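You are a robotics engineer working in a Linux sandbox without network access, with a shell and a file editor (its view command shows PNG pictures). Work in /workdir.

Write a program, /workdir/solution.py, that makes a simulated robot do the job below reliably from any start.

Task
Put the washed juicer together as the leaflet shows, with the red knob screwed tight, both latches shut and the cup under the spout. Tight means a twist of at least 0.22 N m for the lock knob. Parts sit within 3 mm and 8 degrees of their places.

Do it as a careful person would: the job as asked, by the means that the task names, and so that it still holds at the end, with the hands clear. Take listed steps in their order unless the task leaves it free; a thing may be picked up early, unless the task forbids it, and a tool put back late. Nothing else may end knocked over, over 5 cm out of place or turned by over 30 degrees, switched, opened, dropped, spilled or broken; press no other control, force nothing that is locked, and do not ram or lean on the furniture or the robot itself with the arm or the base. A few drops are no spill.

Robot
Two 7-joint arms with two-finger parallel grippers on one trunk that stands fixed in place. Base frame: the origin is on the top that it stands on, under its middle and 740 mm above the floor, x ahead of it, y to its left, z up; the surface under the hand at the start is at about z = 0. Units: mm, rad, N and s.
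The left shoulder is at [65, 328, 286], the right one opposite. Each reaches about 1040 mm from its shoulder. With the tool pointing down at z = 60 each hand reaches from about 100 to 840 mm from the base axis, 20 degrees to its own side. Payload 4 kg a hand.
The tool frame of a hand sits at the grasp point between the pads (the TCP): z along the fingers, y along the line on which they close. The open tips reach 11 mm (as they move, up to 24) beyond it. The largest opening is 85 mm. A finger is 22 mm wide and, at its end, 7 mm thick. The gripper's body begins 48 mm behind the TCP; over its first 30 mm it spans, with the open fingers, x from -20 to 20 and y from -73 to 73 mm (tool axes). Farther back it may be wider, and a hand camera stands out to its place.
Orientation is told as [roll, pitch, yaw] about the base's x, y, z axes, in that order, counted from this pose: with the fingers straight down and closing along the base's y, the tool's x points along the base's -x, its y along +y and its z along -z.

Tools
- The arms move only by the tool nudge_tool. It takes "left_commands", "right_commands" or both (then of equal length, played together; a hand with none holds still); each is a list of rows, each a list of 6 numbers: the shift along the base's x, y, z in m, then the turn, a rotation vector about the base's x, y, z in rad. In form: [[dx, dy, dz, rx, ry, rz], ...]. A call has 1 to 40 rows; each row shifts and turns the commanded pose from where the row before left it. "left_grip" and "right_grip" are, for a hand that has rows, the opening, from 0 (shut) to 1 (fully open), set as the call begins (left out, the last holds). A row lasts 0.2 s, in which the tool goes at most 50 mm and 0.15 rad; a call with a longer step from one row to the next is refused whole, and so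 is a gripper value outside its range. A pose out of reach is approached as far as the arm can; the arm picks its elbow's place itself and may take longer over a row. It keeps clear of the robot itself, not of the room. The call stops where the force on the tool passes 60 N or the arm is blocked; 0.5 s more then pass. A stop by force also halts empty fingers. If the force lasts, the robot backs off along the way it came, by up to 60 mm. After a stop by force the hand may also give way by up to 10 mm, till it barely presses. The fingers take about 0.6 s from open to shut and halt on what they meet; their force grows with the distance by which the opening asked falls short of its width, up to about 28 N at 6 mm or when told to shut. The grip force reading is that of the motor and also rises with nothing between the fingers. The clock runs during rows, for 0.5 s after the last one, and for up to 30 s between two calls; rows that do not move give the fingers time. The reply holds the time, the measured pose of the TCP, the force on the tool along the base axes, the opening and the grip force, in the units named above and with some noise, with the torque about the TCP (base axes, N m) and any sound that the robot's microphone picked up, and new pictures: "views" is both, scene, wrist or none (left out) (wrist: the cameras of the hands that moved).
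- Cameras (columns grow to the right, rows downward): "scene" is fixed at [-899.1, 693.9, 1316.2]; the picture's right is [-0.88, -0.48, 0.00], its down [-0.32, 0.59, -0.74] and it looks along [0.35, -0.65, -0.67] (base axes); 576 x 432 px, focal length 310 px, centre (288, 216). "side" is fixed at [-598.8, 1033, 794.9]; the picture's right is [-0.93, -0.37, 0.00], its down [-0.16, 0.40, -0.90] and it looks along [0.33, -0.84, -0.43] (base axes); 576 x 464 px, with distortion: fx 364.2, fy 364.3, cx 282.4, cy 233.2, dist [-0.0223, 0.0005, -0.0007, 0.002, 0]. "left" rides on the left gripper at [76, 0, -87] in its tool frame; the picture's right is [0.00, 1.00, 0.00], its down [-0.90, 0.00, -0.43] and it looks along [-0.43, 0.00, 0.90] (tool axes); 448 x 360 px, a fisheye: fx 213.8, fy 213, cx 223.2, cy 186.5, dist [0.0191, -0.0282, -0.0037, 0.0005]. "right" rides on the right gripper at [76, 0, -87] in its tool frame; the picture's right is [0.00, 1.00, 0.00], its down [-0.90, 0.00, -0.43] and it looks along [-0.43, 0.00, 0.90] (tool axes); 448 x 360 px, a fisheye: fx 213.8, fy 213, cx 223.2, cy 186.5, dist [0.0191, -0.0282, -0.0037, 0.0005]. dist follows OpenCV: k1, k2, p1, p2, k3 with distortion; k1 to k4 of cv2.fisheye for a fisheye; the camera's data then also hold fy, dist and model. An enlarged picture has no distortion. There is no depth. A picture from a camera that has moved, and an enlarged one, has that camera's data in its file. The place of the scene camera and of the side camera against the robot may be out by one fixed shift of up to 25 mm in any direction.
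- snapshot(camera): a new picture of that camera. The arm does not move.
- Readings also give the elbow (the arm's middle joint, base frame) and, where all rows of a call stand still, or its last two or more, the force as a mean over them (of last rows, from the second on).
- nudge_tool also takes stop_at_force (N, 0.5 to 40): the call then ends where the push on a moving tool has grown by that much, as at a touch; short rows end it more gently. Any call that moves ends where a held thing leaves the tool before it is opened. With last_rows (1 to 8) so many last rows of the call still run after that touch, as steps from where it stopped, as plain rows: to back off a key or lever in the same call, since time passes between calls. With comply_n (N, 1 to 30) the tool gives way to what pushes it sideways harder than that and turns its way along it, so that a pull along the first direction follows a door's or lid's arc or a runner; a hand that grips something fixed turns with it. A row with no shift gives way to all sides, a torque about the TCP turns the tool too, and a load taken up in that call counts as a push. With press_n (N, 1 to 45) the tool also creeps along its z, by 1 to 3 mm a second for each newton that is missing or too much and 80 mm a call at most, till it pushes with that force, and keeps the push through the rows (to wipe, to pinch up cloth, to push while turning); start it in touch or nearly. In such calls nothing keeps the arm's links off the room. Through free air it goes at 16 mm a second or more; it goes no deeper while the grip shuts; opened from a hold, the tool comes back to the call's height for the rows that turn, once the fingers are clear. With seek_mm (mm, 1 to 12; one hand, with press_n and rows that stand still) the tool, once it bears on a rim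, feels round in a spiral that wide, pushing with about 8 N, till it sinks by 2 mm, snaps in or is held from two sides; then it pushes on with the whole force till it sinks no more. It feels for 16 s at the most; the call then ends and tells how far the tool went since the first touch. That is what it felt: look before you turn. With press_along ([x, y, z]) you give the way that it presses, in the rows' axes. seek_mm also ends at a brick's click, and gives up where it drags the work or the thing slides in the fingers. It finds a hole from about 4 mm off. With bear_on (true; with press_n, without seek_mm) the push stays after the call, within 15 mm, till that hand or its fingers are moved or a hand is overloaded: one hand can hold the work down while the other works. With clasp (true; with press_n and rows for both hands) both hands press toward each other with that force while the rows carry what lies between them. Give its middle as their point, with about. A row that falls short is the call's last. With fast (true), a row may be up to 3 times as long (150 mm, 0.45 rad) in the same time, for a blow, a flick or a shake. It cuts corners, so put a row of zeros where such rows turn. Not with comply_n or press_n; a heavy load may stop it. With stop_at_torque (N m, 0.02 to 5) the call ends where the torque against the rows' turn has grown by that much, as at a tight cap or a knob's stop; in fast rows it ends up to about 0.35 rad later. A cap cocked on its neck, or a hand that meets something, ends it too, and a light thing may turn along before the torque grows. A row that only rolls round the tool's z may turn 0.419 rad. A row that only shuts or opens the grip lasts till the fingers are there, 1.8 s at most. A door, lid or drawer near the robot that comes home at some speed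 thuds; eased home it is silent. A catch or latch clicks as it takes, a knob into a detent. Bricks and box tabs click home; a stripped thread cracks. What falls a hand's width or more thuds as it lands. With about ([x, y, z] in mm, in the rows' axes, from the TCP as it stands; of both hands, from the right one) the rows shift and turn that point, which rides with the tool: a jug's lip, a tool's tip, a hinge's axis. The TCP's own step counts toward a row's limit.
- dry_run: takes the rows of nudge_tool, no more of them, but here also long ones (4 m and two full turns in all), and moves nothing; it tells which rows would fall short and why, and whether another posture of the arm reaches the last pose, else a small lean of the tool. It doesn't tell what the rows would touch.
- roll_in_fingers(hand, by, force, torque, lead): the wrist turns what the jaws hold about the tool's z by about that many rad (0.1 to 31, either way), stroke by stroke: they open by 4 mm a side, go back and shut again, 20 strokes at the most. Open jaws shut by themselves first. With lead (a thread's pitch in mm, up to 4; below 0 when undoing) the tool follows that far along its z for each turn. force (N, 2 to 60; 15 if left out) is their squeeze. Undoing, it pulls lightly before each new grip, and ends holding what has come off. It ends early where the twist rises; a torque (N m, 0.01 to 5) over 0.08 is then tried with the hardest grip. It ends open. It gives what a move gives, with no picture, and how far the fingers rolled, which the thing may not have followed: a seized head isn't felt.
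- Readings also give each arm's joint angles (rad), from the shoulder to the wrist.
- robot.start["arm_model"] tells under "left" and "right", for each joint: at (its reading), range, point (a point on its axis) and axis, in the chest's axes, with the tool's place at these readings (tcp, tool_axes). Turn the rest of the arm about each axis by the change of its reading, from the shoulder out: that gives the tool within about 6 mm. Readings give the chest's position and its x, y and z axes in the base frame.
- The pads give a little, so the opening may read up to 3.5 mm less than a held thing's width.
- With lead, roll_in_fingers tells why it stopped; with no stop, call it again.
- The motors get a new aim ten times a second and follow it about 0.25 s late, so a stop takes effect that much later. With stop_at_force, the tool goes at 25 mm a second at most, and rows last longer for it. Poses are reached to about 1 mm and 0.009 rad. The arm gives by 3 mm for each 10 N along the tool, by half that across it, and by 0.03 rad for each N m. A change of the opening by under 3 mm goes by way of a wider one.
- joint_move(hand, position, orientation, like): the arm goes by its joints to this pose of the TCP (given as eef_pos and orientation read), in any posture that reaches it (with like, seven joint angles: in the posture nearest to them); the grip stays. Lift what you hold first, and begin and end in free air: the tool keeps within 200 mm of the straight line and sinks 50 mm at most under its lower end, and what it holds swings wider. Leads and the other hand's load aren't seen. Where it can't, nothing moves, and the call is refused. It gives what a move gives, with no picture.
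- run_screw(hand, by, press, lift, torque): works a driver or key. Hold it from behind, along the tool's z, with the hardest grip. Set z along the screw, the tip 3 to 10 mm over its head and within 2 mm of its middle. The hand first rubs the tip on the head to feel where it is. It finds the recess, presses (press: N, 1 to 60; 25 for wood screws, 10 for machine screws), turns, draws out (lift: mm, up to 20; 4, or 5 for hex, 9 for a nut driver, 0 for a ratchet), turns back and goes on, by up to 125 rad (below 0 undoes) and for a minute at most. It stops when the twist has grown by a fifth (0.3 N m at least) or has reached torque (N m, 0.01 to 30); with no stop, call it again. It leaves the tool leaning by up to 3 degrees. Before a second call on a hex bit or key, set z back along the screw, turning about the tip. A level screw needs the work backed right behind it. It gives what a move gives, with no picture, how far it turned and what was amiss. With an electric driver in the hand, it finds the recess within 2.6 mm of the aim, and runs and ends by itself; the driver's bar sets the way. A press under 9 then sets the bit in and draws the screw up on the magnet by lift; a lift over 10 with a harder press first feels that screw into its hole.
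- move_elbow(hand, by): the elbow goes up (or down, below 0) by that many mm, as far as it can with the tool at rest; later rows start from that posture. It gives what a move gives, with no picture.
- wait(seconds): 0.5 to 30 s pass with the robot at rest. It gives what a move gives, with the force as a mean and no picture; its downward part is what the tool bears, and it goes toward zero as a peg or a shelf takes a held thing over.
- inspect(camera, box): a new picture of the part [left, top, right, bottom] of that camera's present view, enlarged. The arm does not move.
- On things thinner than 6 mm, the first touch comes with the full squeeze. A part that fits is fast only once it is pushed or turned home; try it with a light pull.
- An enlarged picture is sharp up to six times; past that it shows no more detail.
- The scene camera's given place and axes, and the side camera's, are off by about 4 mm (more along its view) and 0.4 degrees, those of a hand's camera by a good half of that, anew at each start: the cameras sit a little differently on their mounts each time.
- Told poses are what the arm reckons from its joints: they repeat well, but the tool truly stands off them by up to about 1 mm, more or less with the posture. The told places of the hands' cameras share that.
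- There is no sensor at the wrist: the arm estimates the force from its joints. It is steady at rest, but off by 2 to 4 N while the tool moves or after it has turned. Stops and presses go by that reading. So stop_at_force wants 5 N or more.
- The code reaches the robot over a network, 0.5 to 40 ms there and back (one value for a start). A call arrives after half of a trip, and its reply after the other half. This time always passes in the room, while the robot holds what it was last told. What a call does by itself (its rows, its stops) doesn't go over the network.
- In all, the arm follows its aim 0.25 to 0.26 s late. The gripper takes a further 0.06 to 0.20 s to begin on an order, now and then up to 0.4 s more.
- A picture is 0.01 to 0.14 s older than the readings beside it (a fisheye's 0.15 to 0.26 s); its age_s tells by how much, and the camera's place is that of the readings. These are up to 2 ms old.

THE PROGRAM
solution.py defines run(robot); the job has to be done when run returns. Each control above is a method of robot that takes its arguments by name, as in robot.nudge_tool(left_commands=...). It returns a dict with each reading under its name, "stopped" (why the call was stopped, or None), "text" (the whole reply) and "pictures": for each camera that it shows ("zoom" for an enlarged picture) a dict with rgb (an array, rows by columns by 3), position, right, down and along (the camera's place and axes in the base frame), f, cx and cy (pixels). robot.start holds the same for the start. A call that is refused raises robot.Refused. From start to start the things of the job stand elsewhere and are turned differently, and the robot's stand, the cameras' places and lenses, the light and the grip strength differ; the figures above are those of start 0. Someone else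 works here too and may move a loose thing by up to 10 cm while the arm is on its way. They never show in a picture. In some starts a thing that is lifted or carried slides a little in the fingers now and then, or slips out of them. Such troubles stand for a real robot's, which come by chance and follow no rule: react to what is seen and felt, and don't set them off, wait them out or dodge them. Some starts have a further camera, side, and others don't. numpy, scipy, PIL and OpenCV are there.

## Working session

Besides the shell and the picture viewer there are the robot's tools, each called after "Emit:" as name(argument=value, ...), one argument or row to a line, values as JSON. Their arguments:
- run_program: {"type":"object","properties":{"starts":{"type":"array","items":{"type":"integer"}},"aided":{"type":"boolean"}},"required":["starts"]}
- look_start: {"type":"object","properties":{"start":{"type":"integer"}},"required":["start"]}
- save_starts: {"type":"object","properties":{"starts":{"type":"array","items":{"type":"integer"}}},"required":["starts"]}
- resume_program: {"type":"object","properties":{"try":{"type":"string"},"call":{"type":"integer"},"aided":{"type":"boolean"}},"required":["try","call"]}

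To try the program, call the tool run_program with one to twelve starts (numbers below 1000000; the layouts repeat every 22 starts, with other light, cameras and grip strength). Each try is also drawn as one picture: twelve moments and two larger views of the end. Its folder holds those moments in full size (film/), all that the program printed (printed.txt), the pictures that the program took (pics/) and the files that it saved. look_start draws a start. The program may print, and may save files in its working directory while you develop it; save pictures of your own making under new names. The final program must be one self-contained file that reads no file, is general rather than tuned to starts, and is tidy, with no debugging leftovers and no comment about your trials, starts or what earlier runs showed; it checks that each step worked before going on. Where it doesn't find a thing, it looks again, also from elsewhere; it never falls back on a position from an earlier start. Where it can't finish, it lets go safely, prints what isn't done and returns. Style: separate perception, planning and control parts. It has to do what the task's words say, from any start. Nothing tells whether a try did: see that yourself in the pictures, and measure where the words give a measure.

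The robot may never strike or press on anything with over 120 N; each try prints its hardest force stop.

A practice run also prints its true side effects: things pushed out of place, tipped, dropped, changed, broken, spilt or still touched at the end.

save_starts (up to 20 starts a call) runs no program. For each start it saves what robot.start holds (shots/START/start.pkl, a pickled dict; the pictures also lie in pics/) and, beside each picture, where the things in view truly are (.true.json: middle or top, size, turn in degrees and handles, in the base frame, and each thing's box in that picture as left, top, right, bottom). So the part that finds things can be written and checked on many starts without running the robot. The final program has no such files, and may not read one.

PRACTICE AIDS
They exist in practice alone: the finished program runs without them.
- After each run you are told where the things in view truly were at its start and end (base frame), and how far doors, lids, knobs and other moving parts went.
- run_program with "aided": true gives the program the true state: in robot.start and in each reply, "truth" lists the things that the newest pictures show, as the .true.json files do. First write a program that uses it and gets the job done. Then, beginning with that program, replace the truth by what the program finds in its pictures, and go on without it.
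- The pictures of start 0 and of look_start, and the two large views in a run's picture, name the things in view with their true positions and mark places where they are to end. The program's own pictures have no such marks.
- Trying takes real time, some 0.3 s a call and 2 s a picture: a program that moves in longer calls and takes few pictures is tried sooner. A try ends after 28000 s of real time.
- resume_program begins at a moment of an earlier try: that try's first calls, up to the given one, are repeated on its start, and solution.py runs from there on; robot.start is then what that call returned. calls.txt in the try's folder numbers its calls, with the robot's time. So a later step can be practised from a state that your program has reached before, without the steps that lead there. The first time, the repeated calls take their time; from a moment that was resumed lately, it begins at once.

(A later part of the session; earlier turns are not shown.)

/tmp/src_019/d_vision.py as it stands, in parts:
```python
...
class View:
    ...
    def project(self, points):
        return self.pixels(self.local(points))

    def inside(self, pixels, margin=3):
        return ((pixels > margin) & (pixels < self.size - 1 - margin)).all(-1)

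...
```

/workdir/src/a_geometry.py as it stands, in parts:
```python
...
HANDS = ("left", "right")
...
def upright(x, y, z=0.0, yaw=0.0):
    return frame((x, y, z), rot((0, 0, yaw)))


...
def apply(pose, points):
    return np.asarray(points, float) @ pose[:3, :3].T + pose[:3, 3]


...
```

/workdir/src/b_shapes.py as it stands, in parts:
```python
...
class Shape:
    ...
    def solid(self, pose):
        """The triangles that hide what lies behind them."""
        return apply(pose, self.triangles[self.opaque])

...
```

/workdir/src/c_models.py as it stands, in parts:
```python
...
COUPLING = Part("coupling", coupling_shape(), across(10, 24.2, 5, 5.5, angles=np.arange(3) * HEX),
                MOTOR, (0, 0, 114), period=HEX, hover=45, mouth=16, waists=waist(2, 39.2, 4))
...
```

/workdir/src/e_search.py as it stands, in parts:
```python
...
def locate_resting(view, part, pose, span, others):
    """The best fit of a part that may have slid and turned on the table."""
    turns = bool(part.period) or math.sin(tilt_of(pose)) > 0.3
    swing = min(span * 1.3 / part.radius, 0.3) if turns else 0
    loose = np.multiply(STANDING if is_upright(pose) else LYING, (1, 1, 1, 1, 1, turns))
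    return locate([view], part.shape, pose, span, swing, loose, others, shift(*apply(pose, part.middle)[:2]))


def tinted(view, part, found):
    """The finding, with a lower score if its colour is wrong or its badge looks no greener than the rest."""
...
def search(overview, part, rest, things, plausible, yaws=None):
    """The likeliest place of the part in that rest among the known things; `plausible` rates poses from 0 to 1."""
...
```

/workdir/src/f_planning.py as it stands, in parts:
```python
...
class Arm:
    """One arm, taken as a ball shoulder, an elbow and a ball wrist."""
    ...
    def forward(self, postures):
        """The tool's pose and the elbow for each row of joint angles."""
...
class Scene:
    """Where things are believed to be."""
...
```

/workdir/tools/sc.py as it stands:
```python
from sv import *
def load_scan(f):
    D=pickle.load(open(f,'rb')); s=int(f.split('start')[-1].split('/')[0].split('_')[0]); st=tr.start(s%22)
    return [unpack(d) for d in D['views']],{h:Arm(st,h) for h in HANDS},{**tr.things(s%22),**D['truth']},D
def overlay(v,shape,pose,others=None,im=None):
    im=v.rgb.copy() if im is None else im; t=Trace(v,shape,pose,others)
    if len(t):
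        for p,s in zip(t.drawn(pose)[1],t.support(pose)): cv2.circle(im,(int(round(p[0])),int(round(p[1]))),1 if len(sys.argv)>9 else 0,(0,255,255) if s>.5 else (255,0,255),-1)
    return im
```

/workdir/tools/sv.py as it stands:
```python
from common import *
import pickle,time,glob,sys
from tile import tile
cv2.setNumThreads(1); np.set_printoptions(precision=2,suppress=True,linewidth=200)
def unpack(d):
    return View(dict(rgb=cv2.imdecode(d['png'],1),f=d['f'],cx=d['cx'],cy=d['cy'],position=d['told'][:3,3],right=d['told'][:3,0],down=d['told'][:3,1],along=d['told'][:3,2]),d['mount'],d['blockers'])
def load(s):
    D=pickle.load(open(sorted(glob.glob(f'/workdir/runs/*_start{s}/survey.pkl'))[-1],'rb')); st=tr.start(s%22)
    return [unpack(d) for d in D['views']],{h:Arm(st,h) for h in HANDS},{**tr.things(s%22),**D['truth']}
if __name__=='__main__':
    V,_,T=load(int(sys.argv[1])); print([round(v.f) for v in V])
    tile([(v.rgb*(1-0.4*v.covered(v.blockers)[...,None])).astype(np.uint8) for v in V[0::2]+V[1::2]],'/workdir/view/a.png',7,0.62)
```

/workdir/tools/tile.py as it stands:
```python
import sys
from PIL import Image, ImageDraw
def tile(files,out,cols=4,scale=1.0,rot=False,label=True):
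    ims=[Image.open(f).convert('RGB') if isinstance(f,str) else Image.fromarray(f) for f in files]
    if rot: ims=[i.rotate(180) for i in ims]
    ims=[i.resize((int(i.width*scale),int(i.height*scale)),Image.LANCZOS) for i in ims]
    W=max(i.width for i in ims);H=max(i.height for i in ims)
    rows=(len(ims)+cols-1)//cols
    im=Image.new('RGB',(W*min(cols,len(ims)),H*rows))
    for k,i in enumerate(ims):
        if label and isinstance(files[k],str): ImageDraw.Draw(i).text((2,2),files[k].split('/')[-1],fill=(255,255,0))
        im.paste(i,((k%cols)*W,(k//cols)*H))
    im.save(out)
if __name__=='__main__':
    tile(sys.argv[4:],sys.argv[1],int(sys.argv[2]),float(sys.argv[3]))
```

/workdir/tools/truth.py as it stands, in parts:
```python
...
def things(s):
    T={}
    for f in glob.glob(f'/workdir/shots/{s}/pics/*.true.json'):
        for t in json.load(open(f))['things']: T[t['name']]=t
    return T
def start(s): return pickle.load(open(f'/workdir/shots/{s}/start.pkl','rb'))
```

View /workdir/runs/025_start103/film.png

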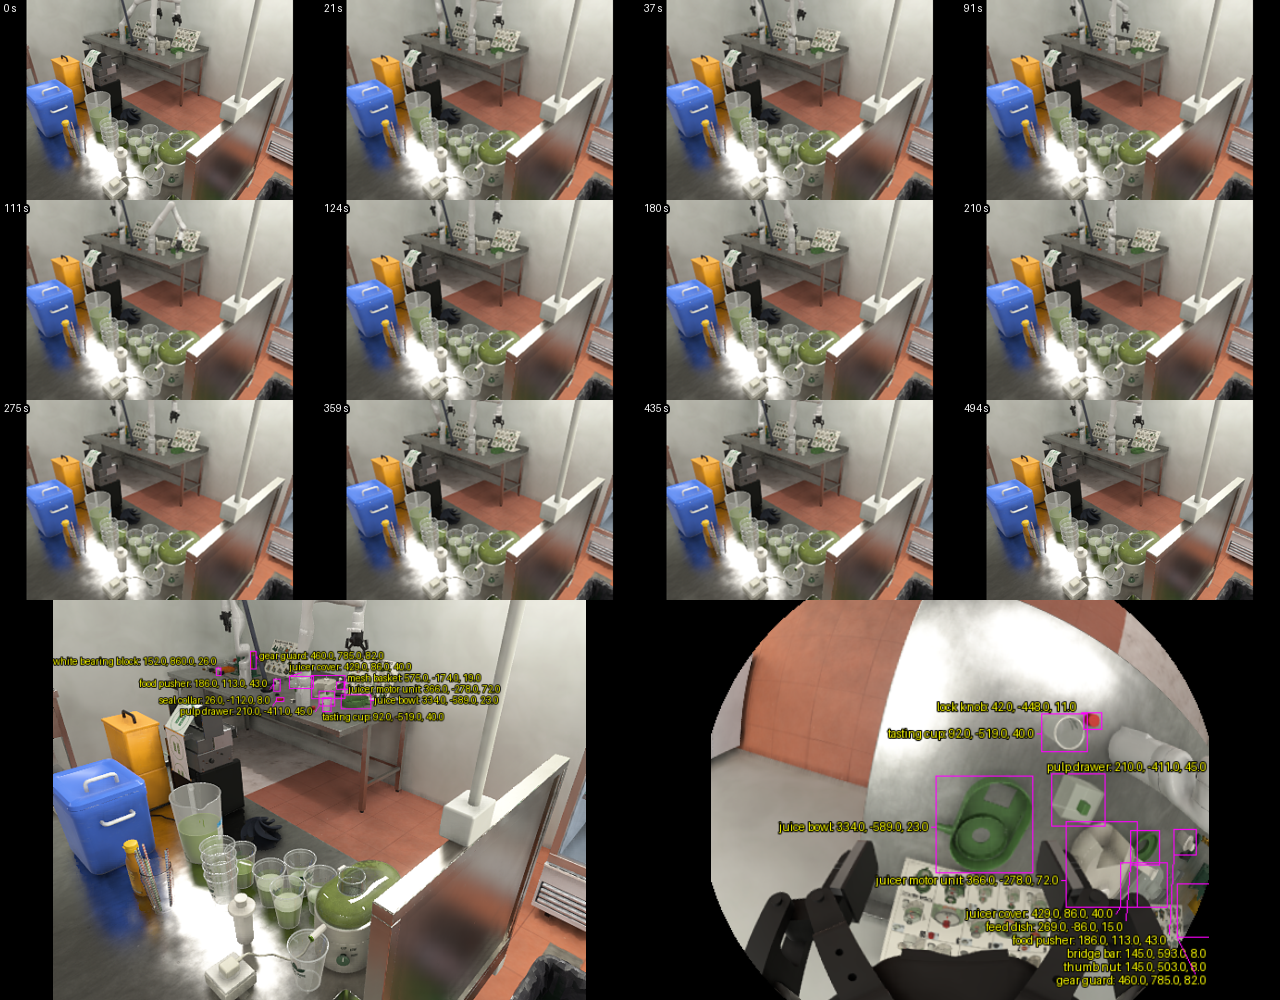

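```bash
cd /workdir && sed -n 78,95p runs/025_start103/calls.txt | cut -c1-250; grep "^      \. 91 " runs/025_start103/log.txt | cut -c300-700; grep -c "joint_move" runs/025_*/log.txt; grep -c "REFUSED" runs/025_*/log.txt
```

```text
78 164.3 s nudge_tool
79 164.3 s inspect
80 170.5 s joint_move
81 179.8 s joint_move
82 181.5 s joint_move
83 181.5 s inspect
84 182.1 s inspect
85 182.1 s inspect
86 183.6 s nudge_tool
87 185.4 s nudge_tool
88 199.0 s joint_move
89 200.1 s nudge_tool
90 201.4 s nudge_tool
91 202.6 s nudge_tool
92 208.3 s joint_move
93 209.7 s nudge_tool
94 210.4 s nudge_tool
95 210.4 s inspect
pped': 'stopped (right hand): the held thing left the tool; the commanded pose is now the measured one', 'stopped (right hand)': 'the held thing left the tool; the commanded pose is now the measured one'}
runs/025_start101/log.txt:80
runs/025_start102/log.txt:68
runs/025_start103/log.txt:62
runs/025_start105/log.txt:85
runs/025_start106/log.txt:82
runs/025_start108/log.txt:68
runs/025_start109/log.txt:68
runs/025_start89/log.txt:72
runs/025_start91/log.txt:66
runs/025_start93/log.txt:75
runs/025_start96/log.txt:88
runs/025_start98/log.txt:91
runs/025_start101/log.txt:0
runs/025_start102/log.txt:0
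runs/025_start103/log.txt:3
runs/025_start105/log.txt:0
runs/025_start106/log.txt:0
runs/025_start108/log.txt:0
runs/025_start109/log.txt:0
runs/025_start89/log.txt:0
runs/025_start91/log.txt:0
runs/025_start93/log.txt:0
runs/025_start96/log.txt:0
runs/025_start98/log.txt:0
```

```bash
cd /workdir && grep -v "^      \." runs/025_start105/log.txt | grep -v "^TRUTH" | sed -n '1,18p;66,135p' | cut -c1-200
```

```text
[36 t53 c7] found motor unit #0 at[ 402.79 -203.51    0.  ] s0.84 n1303 err[ 0.11 -0.73  0.  ] yaw-0.4 tilt0.0/0 age0
[36 t53 c10] found bowl #0 at[ 455.27 -451.69    0.  ] s0.77 n1181 err[ 0.21 -1.56 -0.5 ] yaw-0.2 tilt0.0/0 age0 0.000
[36 t53 c16] leaflet #0 at[ 648.22 -343.76    0.  ] s0.83 n292 
[36 t53 c16] leaflet #0 at[644.69 605.99   0.  ] s0.87 n305 
[36 t53 c17] leaflet #0 at[648.52  81.83   0.  ] s0.61 n321 
[36 t53 c21] found feed dish #0 at[361.91   9.42   0.  ] s0.68 n429 err[-3.09  1.42  0.  ] yaw0.0 tilt0.0/0 age0 0.000
[36 t53 c22] found basket #0 at[637.44   5.24   0.  ] s0.72 n452 err[-3.56  2.24 -0.  ] yaw-17.8 tilt0.0/0 age0 0.000
[36 t53 c23] found cover #0 at[478.95 217.29   0.  ] s0.72 n724 err[-3.92  1.46  0.  ] yaw0.5 tilt0.0/0 age0 0.000
[36 t53 c28] found pulp drawer #0 at[ 130.41 -454.51    0.  ] s0.58 n490 err[-1.04 -0.42  0.  ] yaw-0.2 tilt0.0/0 age0 0.000
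[36 t53 c28] found seal collar #0 at[122.33 -40.87   0.  ] s0.71 n158 err[-3.67  0.13 -0.5 ] yaw0.0 tilt0.0/0 age0 0.000
[36 t53 c29] found cup #0 at[ 246.53 -519.12    0.  ] s0.85 n133 err[-0.47 -1.12  0.  ] yaw0.0 tilt0.0/0 age0 0.000
[36 t53 c30] found pusher #0 at[101.2  125.57   0.  ] s0.78 n254 err[-4.8   0.57  0.  ] yaw0.0 tilt0.0/0 age0 0.000
[36 t53 c31] found lock knob #0 at[ 174.86 -254.2     0.  ] s0.75 n126 err[-1.14 -1.2   0.  ] yaw0.0 tilt0.0/0 age0 0.000
[36 t53 c34] found coupling #0 at[ 63.18 167.15   0.  ] s0.90 n94 err[-74.82 299.15  -0.  ] yaw6.5 tilt0.0/0 age0 0.000
[36 t53 c35] found spout tip #0 at[171.74 151.33   0.  ] s0.74 n68 err[-4.26  0.33 -0.5 ] yaw0.8 tilt0.0/0 age0 0.000
[36 t53 c38] plan pulp drawer right 48 [  3.87 -32.26  89.27] [  0.   -56.88  63.64] [ 0.    0.34 -0.94] 24 [array([ 0.,  0., 70.])] 40 False
[49 t105 c40] calibrated right motor unit #1 at[ 402.95 -202.66    0.02] s0.85 n0 err[ 0.15  0.07 -0.06] yaw-0.4 tilt0.1/0 age0 [ 0.27 -0.26  1.08] [-0.04 -0.03  0.02]
[52 t115 c40] revisit cup #1 at[ 246.48 -518.05    0.  ] s0.85 n201 err[-0.52 -0.05  0.  ] yaw0.0 tilt0.0/0 age0
[162 t289 c63] check bowl #28 at[ 402.19 -201.92   97.16] s0.85 n1565 err[-0.73  0.77  1.6 ] yaw0.3 tilt0.1/0 age0 [-0.14 -0.18  1.62] 1.596 0.004
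[162 t289 c63] plan spout tip right 41 [ 0.  0. 95.] [ 0.    0.   27.72] [ 0.  0. -1.] 25 [[  1.89 -30.84  60.05]  [  1.89 -30.94   0.05]] 41 True
[166 t295 c64] revisit seal collar #28 at[124.53 -40.42   0.  ] s0.91 n110 err[-1.47  0.58 -0.5 ] yaw0.0 tilt0.0/0 age0
[166 t295 c64] revisit coupling #28 at[ 71.78 177.51   0.  ] s0.14 n71 err[-66.22 309.51  -0.  ] yaw-27.0 tilt0.0/0 age0
[166 t295 c64] revisit pusher #28 at[104.35 125.76   0.  ] s0.76 n85 err[-1.65  0.76  0.  ] yaw0.0 tilt0.0/0 age0
[166 t295 c64] MISHAP the coupling is not where it was
[180 t317 c64] revisit spout tip #28 at[175.94 149.94   0.  ] s0.68 n76 err[-0.06 -1.06 -0.5 ] yaw0.7 tilt0.0/0 age0
[180 t317 c64] revisit seal collar #28 at[126.46 -41.93   0.  ] s0.81 n138 err[ 0.46 -0.93 -0.5 ] yaw0.0 tilt0.0/0 age0
[180 t317 c65] revisit basket #28 at[641.     4.19   0.  ] s0.72 n272 err[-0.    1.19 -0.  ] yaw-4.9 tilt0.0/0 age0
[180 t317 c65] revisit cover #28 at[482.17 216.15   0.  ] s0.68 n701 err[-0.7   0.44  0.  ] yaw0.3 tilt0.0/0 age0
[180 t317 c65] revisit feed dish #28 at[365.22   8.34   0.  ] s0.63 n233 err[0.22 0.34 0.  ] yaw0.0 tilt0.0/0 age0
[180 t317 c65] revisit pusher #28 at[105.77 124.13   0.  ] s0.68 n291 err[-0.23 -0.87  0.  ] yaw0.0 tilt0.0/0 age0
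[180 t317 c67] found coupling #28 at[ 90.54 153.62   0.  ] s0.90 n118 err[-47.46 285.62  -0.  ] yaw-21.2 tilt0.0/0 age0 0.000
[180 t317 c67] plan spout tip right 41 [ 0.  0. 95.] [ 0.    0.   27.72] [ 0.  0. -1.] 25 [[  1.89 -30.84  60.05]  [  1.89 -30.94   0.05]] 41 True
[186 t339 c67] revisit seal collar #28 at[124.71 -40.23   0.  ] s0.87 n50 err[-1.29  0.77 -0.5 ] yaw0.0 tilt0.0/0 age0
[186 t339 c67] revisit coupling #28 at[ 79.44 159.59   0.  ] s0.20 n133 err[-58.56 291.59  -0.  ] yaw-29.3 tilt0.0/0 age0
[186 t339 c67] revisit pusher #28 at[105.47 125.92   0.  ] s0.85 n168 err[-0.53  0.92  0.  ] yaw0.0 tilt0.0/0 age0
[186 t339 c67] MISHAP the coupling is not where it was
[199 t362 c68] revisit spout tip #28 at[175.87 149.88   0.  ] s0.67 n76 err[-0.13 -1.12 -0.5 ] yaw0.3 tilt0.0/0 age0
[199 t362 c68] revisit seal collar #28 at[126.32 -42.05   0.  ] s0.82 n138 err[ 0.32 -1.05 -0.5 ] yaw0.0 tilt0.0/0 age0
[199 t362 c68] revisit basket #28 at[640.84   4.05   0.  ] s0.71 n273 err[-0.16  1.05 -0.  ] yaw-7.8 tilt0.0/0 age0
[199 t362 c68] revisit cover #28 at[482.15 216.17   0.  ] s0.67 n700 err[-0.71  0.49 -0.  ] yaw0.2 tilt0.0/0 age0
[199 t362 c68] revisit feed dish #28 at[365.1    8.23   0.  ] s0.62 n232 err[0.1  0.23 0.  ] yaw0.0 tilt0.0/0 age0
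[199 t362 c69] revisit pusher #28 at[105.67 124.11   0.  ] s0.72 n291 err[-0.33 -0.89  0.  ] yaw0.0 tilt0.0/0 age0
[199 t362 c73] found coupling - 0.000
[199 t362 c76] found coupling #28 at[42.28  6.87 16.  ] s0.58 n25 err[-95.72 138.87  -0.  ] yaw-21.0 tilt180.0/0 age0 3.142
[199 t362 c77] plan spout tip right 41 [ 0.  0. 95.] [ 0.    0.   27.72] [ 0.  0. -1.] 25 [[  1.89 -30.84  60.05]  [  1.89 -30.94   0.05]] 41 True
[205 t387 c77] revisit seal collar #28 at[124.62 -39.94   0.  ] s0.91 n112 err[-1.38  1.06 -0.5 ] yaw0.0 tilt0.0/0 age0
[205 t387 c77] revisit pusher #28 at[104.42 125.83   0.  ] s0.77 n89 err[-1.58  0.83  0.  ] yaw0.0 tilt0.0/0 age0
[206 t387 c78] twins [220, 108]
[206 t387 c78] sight spout tip #30 at[175.26 151.33   0.55] s0.83 n254 err[-0.73  0.32  0.05] yaw-0.5 tilt0.1/0 age0
[208 t388 c78] twins [327, 161]
[208 t388 c78] sight spout tip #32 at[175.29 151.73  -0.88] s0.89 n326 err[-0.68  0.71 -1.38] yaw-0.5 tilt0.1/0 age0
[212 t394 c78] shut 24.800 25 36.300
[214 t396 c79] load spout tip #33 at[175.46 152.    95.93] s0.84 n234 err[-0.65  0.08  1.43] yaw-0.6 tilt0.6/0 age0 slid [-0.08 -0.08 -1.85] [-0.28  0.5  -0.01] 24.800
[217 t402 c80] load spout tip #34 at[ 409.21 -334.62  163.1 ] s0.63 n246 err[ 0.25 -1.42  3.57] yaw0.3 tilt3.6/0 age0 slid [ 2.64  0.56 -1.89] [-0.31 -3.14 -0.82] 24.800
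[219 t402 c81] assembly motor unit #35 at[ 403.3  -202.92    0.41] s0.66 n538 err[0.5  0.01 0.41] yaw-0.6 tilt0.0/0 age0
[219 t402 c82] mate bowl #35 at[ 403.14 -202.75   95.36] s0.74 n208 err[ 0.19  0.04 -0.18] yaw0.2 tilt0.1/0 age0
[219 t402 c82] aim 2.342 0.067
[221 t405 c82] load spout tip #36 at[ 410.73 -334.47  160.2 ] s0.90 n263 err[-0.33 -0.43  0.66] yaw-0.1 tilt4.8/4 age0 slid [0.17 0.82 1.08] [-0.36  1.57 -0.36] 24.800
[223 t405 c83] assembly motor unit #37 at[ 403.36 -203.16    0.4 ] s0.73 n510 err[ 0.55 -0.18  0.42] yaw-0.6 tilt0.1/0 age0
[223 t405 c83] mate bowl #37 at[ 403.14 -202.93   95.33] s0.82 n278 err[ 0.22 -0.19 -0.2 ] yaw0.3 tilt0.1/0 age0
[223 t405 c83] aim 3.859 0.084
[227 t408 c83] load spout tip #38 at[ 411.35 -333.71  163.22] s0.91 n230 err[ 0.25  0.26 -0.28] yaw-0.7 tilt0.5/1 age0 slid [-0.41  0.37  1.17] [0.08 1.37 0.39] 24.800
[229 t408 c84] assembly motor unit #39 at[ 403.54 -203.24   -0.08] s0.65 n555 err[ 0.67 -0.36 -0.13] yaw-0.7 tilt0.1/0 age0
[229 t408 c84] mate bowl #39 at[ 403.31 -203.29   94.82] s0.78 n185 err[ 0.31 -0.43 -0.74] yaw0.1 tilt0.1/0 age0
[229 t408 c84] aim 1.596 0.016
[234 t418 c84] in spout tip #39 at[ 408.54 -303.04  102.42] s0.00 n0 err[-0.39 -0.06 -0.08] yaw-0.9 tilt0.3/1 age0 [-0.01  1.07  0.17] [ 0.5 -3.5  1.5]  
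[235 t419 c84] pressed spout tip #39 at[ 408.61 -302.93  102.32] s0.00 n0 err[-0.35  0.13 -0.18] yaw-0.1 tilt0.4/1 age0 [-0.01  1.37  0.07] [  1.7 -11.3   2.5]  
[240 t423 c85] assembly motor unit #40 at[ 402.98 -202.72    0.62] s0.63 n717 err[0.27 0.36 0.73] yaw-0.4 tilt0.2/0 age0
[240 t423 c85] check spout tip #41 at[ 408.95 -302.97  102.75] s0.98 n358 err[-0.18  0.11  1.25] yaw0.3 tilt0.7/2 age0 [-0.1   0.3  -0.71] 0.758 0.012
[240 t423 c88] plan seal collar right 72 [ 0.  0. 95.] [ 0.04 -0.01 23.34] [-0.17  0.04 -0.98] 56 [[-0.02  0.25 62.  ]] 72 True
[244 t433 c88] revisit coupling #41 at[45.6   8.13 16.  ] s0.32 n33 err[-92.4  140.13   0.  ] yaw-7.0 tilt180.0/0 age0
[244 t433 c88] revisit pusher #41 at[105.55 125.68   0.  ] s0.83 n128 err[-0.45  0.68  0.  ] yaw0.0 tilt0.0/0 age0
[245 t433 c88] sight seal collar #42 at[124.89 -40.59  -0.28] s0.95 n540 err[-1.12  0.41 -0.78] yaw0.0 tilt0.1/0 age0
[247 t434 c88] sight seal collar #43 at[124.2  -41.24  -0.8 ] s0.97 n588 err[-1.84 -0.25 -1.3 ] yaw0.0 tilt0.2/0 age0
[249 t438 c88] shut 54.700 56 37.500
[251 t440 c88] load seal collar #44 at[124.76 -41.75  95.01] s0.97 n559 err[-1.3   0.25  0.51] yaw0.0 tilt0.4/0 age0 slid [-0.12  0.04 -0.94] [0.31 0.36 1.3 ] 54.700
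[254 t444 c89] load seal collar #45 at[ 403.56 -203.15  160.64] s0.98 n557 err[-0.42  0.89  0.14] yaw0.0 tilt0.4/0 age0 slid [ 0.29  0.53 -1.26] [0.27 0.56 2.61] 54.700
[256 t444 c90] assembly motor unit #46 at[ 402.21 -202.15    0.07] s0.81 n771 err[-0.66  0.73  0.02] yaw-0.5 tilt0.1/0 age0
[256 t444 c90] mate motor unit #46 at[ 402.16 -202.39    0.08] s0.86 n427 err[-0.63  0.44  0.05] yaw-0.3 tilt0.1/0 age0
[256 t444 c90] aim 2.037 0.007
[260 t453 c90] in seal collar #46 at[ 401.53 -202.37   98.64] s0.00 n0 err[-0.48  0.65  0.14] yaw0.0 tilt0.2/0 age0 [-0.44 -0.06  0.56] [ 0.6 -2.5  8.1]  
[261 t454 c90] pressed seal collar #46 at[ 401.53 -202.37   98.54] s0.00 n0 err[-0.48  0.65  0.04] yaw0.0 tilt0.2/0 age0 [-0.44 -0.06  0.46] [-0.4 -2.3 10.7]  
[266 t458 c91] assembly motor unit #47 at[ 402.02 -202.07    1.02] s0.80 n1156 err[-0.84  0.62  0.9 ] yaw-0.5 tilt0.2/0 age0
[266 t458 c91] check seal collar #48 at[ 401.28 -202.33   99.6 ] s0.94 n645 err[-0.75  0.69  1.1 ] yaw0.0 tilt0.3/0 age0 [-0.47 -0.33  0.58] 0.829 0.005
[266 t458 c92] MISHAP there is no way to handle the coupling
[278 t474 c92] revisit coupling #48 at[46.46  3.73 16.  ] s0.31 n30 err[-91.54 135.73  -0.  ] yaw9.0 tilt180.0/0 age0
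[278 t474 c92] revisit basket #48 at[640.89   1.69   0.  ] s0.68 n231 err[-0.11 -1.31 -0.  ] yaw6.4 tilt0.0/0 age0
[278 t474 c92] revisit lock knob #48 at[ 175.9  -253.37    0.  ] s0.75 n137 err[-0.1  -0.37  0.  ] yaw0.0 tilt0.0/0 age0
```

```bash
cd /workdir/tools && cat > t10.py <<'EOF'
from sc import *
d='/workdir/runs/025_start105/'; ims=[]
for f,p in (('scan0036.pkl',upright(63.18,167.15,0,math.radians(-39+6.5))),('scan0036.pkl',upright(138,-132,0,math.radians(-39))),('scan0180.pkl',upright(90.54,153.62,0,math.radians(-39-21.2))),('scan0199.pkl',upright(138,-132,0,math.radians(-39)))):
    V,arms,T,D=load_scan(d+f); sc=Scene(arms)
    others=np.concatenate([s.solid(q) for s,q in sc.things.values()])
    mid=apply(p,COUPLING.middle)
    for v in V:
        if v.inside(v.project(mid),-5):
            r=locate_resting(v,COUPLING,p,9,others); print(f,p[:2,3],round(r.score,2),r.points,round(tinted(v,COUPLING,r).score,2))
            c=v.project(mid).astype(int); im=np.pad(overlay(v,COUPLING.shape,r.pose,others),((90,90),(90,90),(0,0)))[c[1]+20:c[1]+160,c[0]+20:c[0]+160]; ims.append(cv2.resize(im,None,fx=2.4,fy=2.4,interpolation=cv2.INTER_NEAREST))
tile(ims,'/workdir/view/a.png',4,1)
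EOF
ls /workdir/runs/025_start105/scan*; timeout 300 python3 t10.py
```

```text
/workdir/runs/025_start105/scan0036.pkl
/workdir/runs/025_start105/scan0180.pkl
/workdir/runs/025_start105/scan0199.pkl
/workdir/runs/025_start105/scan0278.pkl
/workdir/runs/025_start105/scan0289.pkl
/workdir/runs/025_start105/scan0300.pkl
/workdir/runs/025_start105/scan0311.pkl
/workdir/runs/025_start105/scan0322.pkl
/workdir/runs/025_start105/scan0333.pkl
/workdir/runs/025_start105/scan0344.pkl
/workdir/runs/025_start105/scan0355.pkl
/workdir/runs/025_start105/scan0366.pkl
/workdir/runs/025_start105/scan0377.pkl
/workdir/runs/025_start105/scan0388.pkl
scan0036.pkl [ 63.18 167.15] 0.23 104 0.22
scan0036.pkl [ 63.18 167.15] 0.38 72 0.38
scan0036.pkl [ 138. -132.] 0.72 110 0.68
scan0036.pkl [ 138. -132.] 0.78 82 0.69
scan0180.pkl [ 90.54 153.62] 0.13 124 0.13
scan0180.pkl [ 90.54 153.62] 0.41 86 0.41
scan0199.pkl [ 138. -132.] 0.72 128 0.7
```

View /workdir/view/a.png

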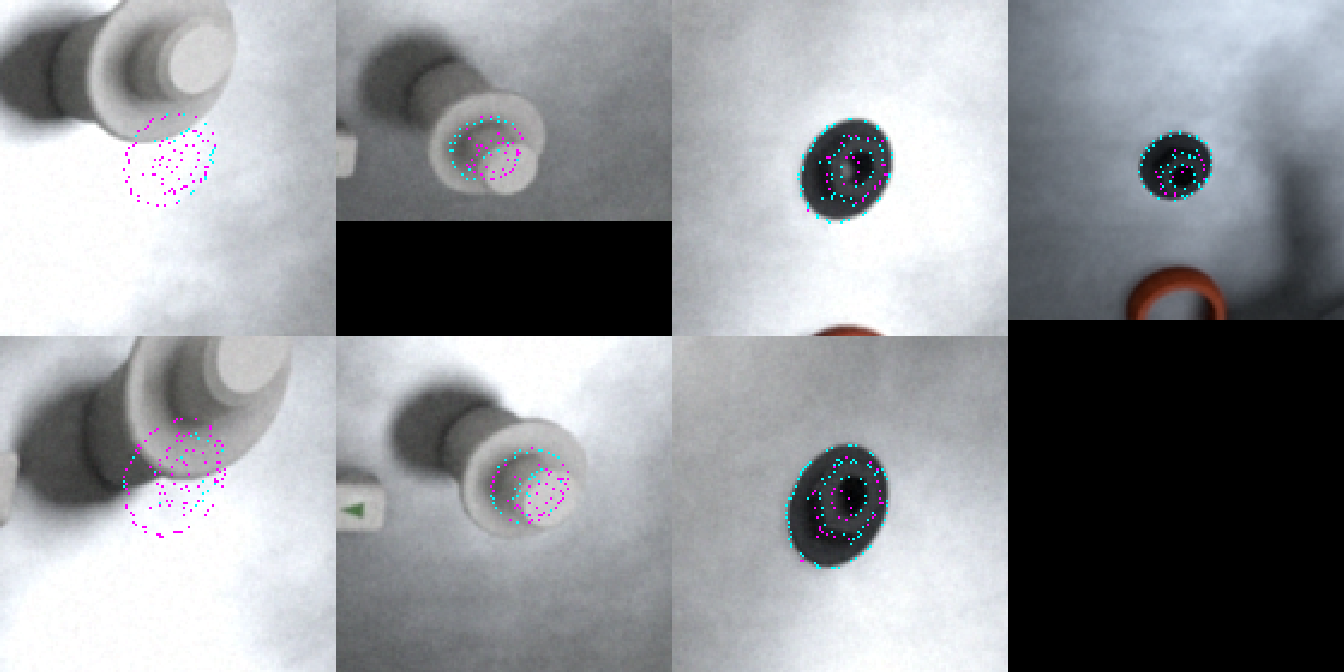

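```bash
cd /workdir/tools && cat > j1.py <<'EOF'
import re,glob,sys,numpy as np
R=[]
for f in sorted(sum((glob.glob(f'/workdir/runs/{g}/log.txt') for g in sys.argv[1:]),[])):
    q={}; t=0; note=False
    for l in open(f):
        if l.startswith('['): note=True
        m=re.match(r'      \. (\d+) t([\d.]+) (\w+) (.*)',l)
        if not m: continue
        h='left' if ("'left_commands'" in l or "'hand': 'left'" in l) else 'right'
        qq=re.search(r' q\[(.*?)\]',l); t1=float(m[2])
        if qq:
            qq=np.array(qq[1].split(),float)
            if m[3]=='joint_move' and h in q:
                like=np.array(eval(re.search(r"'like': (\[.*?\])",l)[1]))
                d=np.abs(qq-q[h]); R.append((t1-t,d.max(),d[:4].max(),note,np.abs(like-qq).max(),f[14:-8],int(m[1]),q[h],qq))
            q[h]=qq
        t=t1; note=False
A=np.array([r[:5] for r in R],float); k=A[:,3]==0
c=np.polyfit(A[k,1],A[k,0],1); res=A[:,0]-np.polyval(c,A[:,1]); print(len(R),k.sum(),c,np.percentile(res[k],[1,10,50,90,99]))
for i in np.argsort(-res*k)[:10]: print(R[i][5:7],np.round(A[i],2),round(res[i],1),R[i][7],R[i][8])
print('like mismatch',np.percentile(A[:,4],[50,90,99,100]))
for i in np.argsort(-A[:,4])[:8]: print(R[i][5:7],np.round(A[i],2),round(res[i],1),R[i][7],R[i][8])
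EOF
python3 j1.py '023_*' '025_*' | cut -c1-220
```

```text
1656 1028 [2.8766769  0.69263725] [-0.48948155 -0.2775443   0.02519046  0.19510804  0.71104622]
('025_start98', 4) [4.4  0.96 0.28 0.   0.03] 0.9 [-1.2   0.16  0.06  1.45 -0.01  1.54  1.58] [-0.99  0.32 -0.03  1.17  0.01  1.65  2.54]
('025_start98', 227) [5.5  1.37 1.37 0.   0.36] 0.9 [-1.18  0.16  0.09  1.45 -0.02  1.54  1.59] [ 0.19  0.01 -0.36  1.46  0.07  1.59  2.43]
('025_start91', 4) [4.3  0.97 0.29 0.   0.01] 0.8 [-1.22  0.15  0.04  1.46 -0.01  1.53  1.58] [-0.99  0.32 -0.01  1.17  0.01  1.65  2.55]
('023_start73', 254) [4.9  1.18 0.98 0.   0.01] 0.8 [ 0.26  0.3  -0.    1.29 -0.09  1.74 -0.46] [ 1.24  0.98 -0.01  0.94 -0.36  1.17 -1.64]
('025_start96', 118) [5.7  1.46 0.64 0.   0.01] 0.8 [-1.2   0.15  0.06  1.45 -0.01  1.53 -1.56] [-0.63  0.39  0.    2.09 -0.08  1.19 -0.1 ]
('025_start93', 34) [2.5  0.37 0.37 0.   0.02] 0.7 [-1.01  0.41  0.03  1.04 -0.01  1.69 -0.54] [-1.1   0.65  0.02  0.67  0.09  1.62 -0.44]
('025_start93', 80) [5.   1.24 1.24 0.   0.41] 0.7 [-1.22  0.16  0.04  1.45 -0.01  1.54  1.58] [ 0.02  0.01 -0.41  1.99  0.01  1.14  1.94]
('025_start109', 355) [1.8  0.13 0.13 0.   0.01] 0.7 [-0.58  0.18 -0.03  1.98  0.01  0.98 -1.17] [-0.45  0.26  0.    1.9   0.    0.99 -1.27]
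('025_start96', 75) [2.   0.2  0.2  0.   0.06] 0.7 [-1.    0.09  0.07  1.65 -0.07  1.41 -1.4 ] [-1.2   0.15  0.06  1.45 -0.01  1.53 -1.56]
('025_start98', 2) [2.2  0.27 0.27 0.   0.06] 0.7 [-0.93 -0.06  0.05  1.72  0.01  1.49  1.72] [-1.2   0.16  0.06  1.45 -0.01  1.54  1.58]
like mismatch [0.03 0.08 0.25 0.44]
('023_start66', 61) [6.9  1.56 1.56 1.   0.44] 1.7 [-1.17  0.17  0.06  2.25  0.19  1.03  0.41] [ 0.39 -0.01 -0.43  2.21  0.14  1.26  0.36]
('025_start93', 80) [5.   1.24 1.24 0.   0.41] 0.7 [-1.22  0.16  0.04  1.45 -0.01  1.54  1.58] [ 0.02  0.01 -0.41  1.99  0.01  1.14  1.94]
('023_start70', 377) [7.4  1.75 0.38 1.   0.4 ] 1.7 [-0.23  0.02 -0.01  2.11 -0.    1.01 -1.27] [ 0.15 -0.   -0.39  2.13  0.    1.01  0.48]
('025_start103', 91) [13.6   1.83  1.43  1.    0.38] 7.6 [ 2.    0.28  1.25  2.41  0.1   1.05 -2.49] [ 0.57 -0.26  0.    2.44  0.12  0.83 -0.66]
('025_start98', 227) [5.5  1.37 1.37 0.   0.36] 0.9 [-1.18  0.16  0.09  1.45 -0.02  1.54  1.59] [ 0.19  0.01 -0.36  1.46  0.07  1.59  2.43]
('023_start85', 317) [7.2  1.75 0.42 1.   0.35] 1.5 [-0.33 -0.03  0.    2.16  0.    1.01 -1.33] [ 0.09 -0.02 -0.34  2.15 -0.01  1.01  0.42]
('023_start82', 220) [10.2   3.25  1.17  0.    0.34] 0.2 [-1.17  0.15  0.1   1.46 -0.02  1.53 -1.55] [ 0.    0.   -0.33  2.3   0.    0.84  1.7 ]
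('025_start106', 217) [4.5  1.11 1.11 0.   0.34] 0.6 [-1.23  0.15  0.04  1.46 -0.01  1.53  1.58] [-0.12  0.   -0.34  2.14 -0.12  0.98  1.5 ]
```

```bash
cd /workdir/tools && cat > j2.py <<'EOF'
from sv import *
import re
R=[]
for f in sorted(sum((glob.glob(f'/workdir/runs/{g}/log.txt') for g in sys.argv[1:]),[])):
    s=int(f.split('start')[-1].split('/')[0]); st=tr.start(s%22); arms={h:Arm(st,h) for h in HANDS}; last=''
    for l in open(f):
        if ' plan ' in l: last=l.split(' plan ')[1][:18]
        m=re.match(r'      \. (\d+) t([\d.]+) (\w+) (.*)',l)
        qq=re.search(r' q\[(.*?)\]',l)
        if not m or not qq: continue
        h='left' if ("'left_commands'" in l or "'hand': 'left'" in l) else 'right'; a=arms[h]
        q=np.array(qq[1].split(),float); T=a.forward(q[None])[0][0]; w=T[:3,3]-a.hand*T[:3,2]-a.shoulder
        R.append((np.hypot(*w[:2]),math.degrees(math.atan2(w[1],w[0])),s,int(m[1]),last,h,q,np.hypot(*(T[:2,3]-a.shoulder[:2]))))
print(a.hand,a.upper,a.fore,a.shoulder); print(np.percentile([r[0] for r in R],[0.1,1,2,5,10,50]))
seen=set()
for r in sorted(R,key=lambda r:r[0]):
    if (r[2],r[4]) not in seen and len(seen)<22: seen.add((r[2],r[4])); print(round(r[0]),round(r[1]),*r[2:7],round(r[7]))
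print(); seen=set()
for r in sorted(R,key=lambda r:-abs(r[1])):
    if (r[2],r[4]) not in seen and len(seen)<8: seen.add((r[2],r[4])); print(round(r[0]),round(r[1]),*r[2:7],round(r[7]))
EOF
python3 j2.py '023_*' '025_*' | cut -c1-220; cat p3.py
```

```text
309.5000602395377 420.7746523334695 314.3055937177245 [  60.23 -329.98  285.8 ]
[193.11 242.68 256.5  273.2  293.93 408.46]
148 33 103 94 pulp drawer right  right [ 0.6  -0.37  0.02  2.25  0.1   1.13 -0.63] 190
187 64 93 61 pulp drawer right  right [ 1.09 -0.19 -0.02  2.32  0.    1.01 -0.27] 187
195 -56 82 59 pulp drawer right  right [-0.98 -0.15  0.01  2.33 -0.31  1.17 -0.85] 165
201 29 85 139 spout tip right 49 right [ 0.47 -0.09 -0.02  2.37  0.    0.86 -0.33] 201
202 10 82 231 spout tip right 49 right [ 0.07 -0.05 -0.09  2.4  -0.01  0.8   2.41] 199
209 -28 75 363 feed dish left 18. right [-0.47 -0.24  0.02  1.99  0.    1.39 -0.8 ] 210
217 25 77 321 cover left 82.200  right [ 0.46 -0.09  0.02  2.29 -0.11  1.09 -0.56] 175
218 28 96 297 lock knob right 52 right [ 0.46 -0.23 -0.02  1.82 -0.01  1.55  0.62] 219
222 -25 68 71 pulp drawer left 2 right [-0.42 -0.22  0.01  1.82 -0.09  1.53 -1.68] 228
226 2 106 165 spout tip right 41 right [ 0.35 -0.03  0.32  2.33  0.03  1.02  0.1 ] 170
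230 -4 70 57 pulp drawer right  right [-0.09 -0.2  -0.01  1.73  0.    1.61 -1.49] 231
231 -5 105 192 spout tip right 41 left [ 0.09 -0.2   0.01  1.73  0.01  1.61  1.48] 231
232 -25 77 255 lock knob left 52  left [ 0.29 -0.05 -0.13  2.25 -0.    0.95 -0.13] 229
234 58 85 70 pulp drawer right  right [ 0.99  0.41 -0.02  2.52  0.35  0.71  0.14] 118
238 -31 93 392 pusher right 52 [  right [-0.5  -0.18  0.04  1.84  0.05  1.45 -1.1 ] 249
239 15 78 385 pusher right 52 [  left [-0.28 -0.18 -0.01  1.72  0.    1.6   1.85] 239
240 47 68 143 cup left 79.400 [  left [-0.76 -0.16  0.05  1.96 -0.08  1.35  1.73] 239
242 45 96 398 pusher right 52 [  right [ 0.62 -0.02 -0.15  2.23 -0.02  1.07  0.22] 199
243 19 72 65 pulp drawer right  right [ 0.28 -0.17 -0.04  1.71 -0.    1.6  -1.89] 243
243 20 98 402 pusher right 52 [1 right [ 0.28 -0.09 -0.06  2.12 -0.12  1.15 -1.26] 235
243 13 72 413 cover right 82.200 right [ 0.22 -0.03 -0.    2.22  0.    0.95  0.7 ] 244
245 48 66 61 pulp drawer right  right [ 0.39 -0.01 -0.43  2.21  0.14  1.26  0.36] 155

347 -145 89 52 pulp drawer right  right [-2.48  0.36  0.07  2.1  -0.17  1.19 -0.16] 205
381 -109 72 57 pulp drawer right  right [-1.87  0.6   0.04  2.07 -0.51  0.91 -0.41] 301
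329 -98 98 52 pulp drawer right  right [-1.68  0.31  0.05  2.14 -0.14  1.03 -0.21] 232
326 -97 102 52 pulp drawer right  right [-1.66  0.26  0.05  2.12 -0.18  1.08 -0.33] 237
309 -95 108 87 cup right 79.400 [ right [-1.62  0.42  0.05  2.27 -0.01  0.62  0.11] 257
265 -92 72 173 cup right 79.400 [ right [-1.6   0.5   0.01  2.44  0.03  0.72  0.01] 112
440 90 98 409 pusher right 52 [1 right [ 1.2   0.68 -0.54  1.83  0.24  0.75 -1.56] 430
275 -89 82 87 cup right 79.400 [ right [-1.48  0.13  0.08  2.24 -0.02  0.95  0.  ] 220
from common import *
import time
def trip(sc,h,a,qa,b,opening,load=None,onward=()):
    last=sc.posture_before(h,[b,*onward])
    if last is None: return 'X',qa
    for berth in (20,12,6):
        t=Transit(sc,h,a,b,opening,load,berth); way=t.way(qa,last); out='' if berth==20 else str(berth)
        if way: break
    if way is None: return 'NOWAY',last
    here=(a,qa)
    while way:
        for c in range(len(way),0,-1):
            if t.runs_straight(here,way[c-1]): out+='j'; break
        else: out+='R'; c=min(3,len(way))
        here=way[c-1]; way=way[c:]
    return out,last
for s in eval(sys.argv[1]):
    sc=scene_of(s); M=sc.pose(MOTOR); out=[]; t0=time.time(); at={h:(sc.rest_pose(h),sc.reach(h,sc.rest_pose(h))[1][0]) for h in HANDS}
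    for p in PARTS:
        for k in range(3):
            b=plan_step(sc,p)
            if b is None: out.append(p.name.upper()+'--'); sc.put(p,sc.seats(p)[0]); break
            pk,pl,home,_=b; g=pk.grasp; h=pk.hand
            if h!=sc.busy: r=sc.rest_pose(sc.busy); at[sc.busy]=(r,sc.reach(sc.busy,r)[1][0]); sc.busy=h
            a=shift(*pk.lift)@sc.pose(p)@g.tool; z=shift(*pl.lead[0])@pl.target@g.tool
            w0,q=trip(sc,h,*at[h],a,40,None,[sc.pose(p)@g.tool])
            sc.take(p); w1,q=trip(sc,h,a,q,z,g.width,apply(inverse(g.tool),p.shape.skin(8.)),[pl.target@g.tool]); at[h]=(shift(z=70)@pl.target@g.tool,q)
            sc.put(p,pl.target)
            out.append(f"{p.name.split()[-1][:3]} {h[0]}{round(math.degrees(math.acos(-g.tool[2,2])))}"+('' if home else '>')+f' {w0}/{w1}')
            if home: break
        if p is COVER:
            for sd in(1,-1): sc.things[f'latch {sd}']=(LATCH,M@latch_pose(sd,0))
    print(s,'; '.join(out),'|',round(time.time()-t0),flush=True)
```

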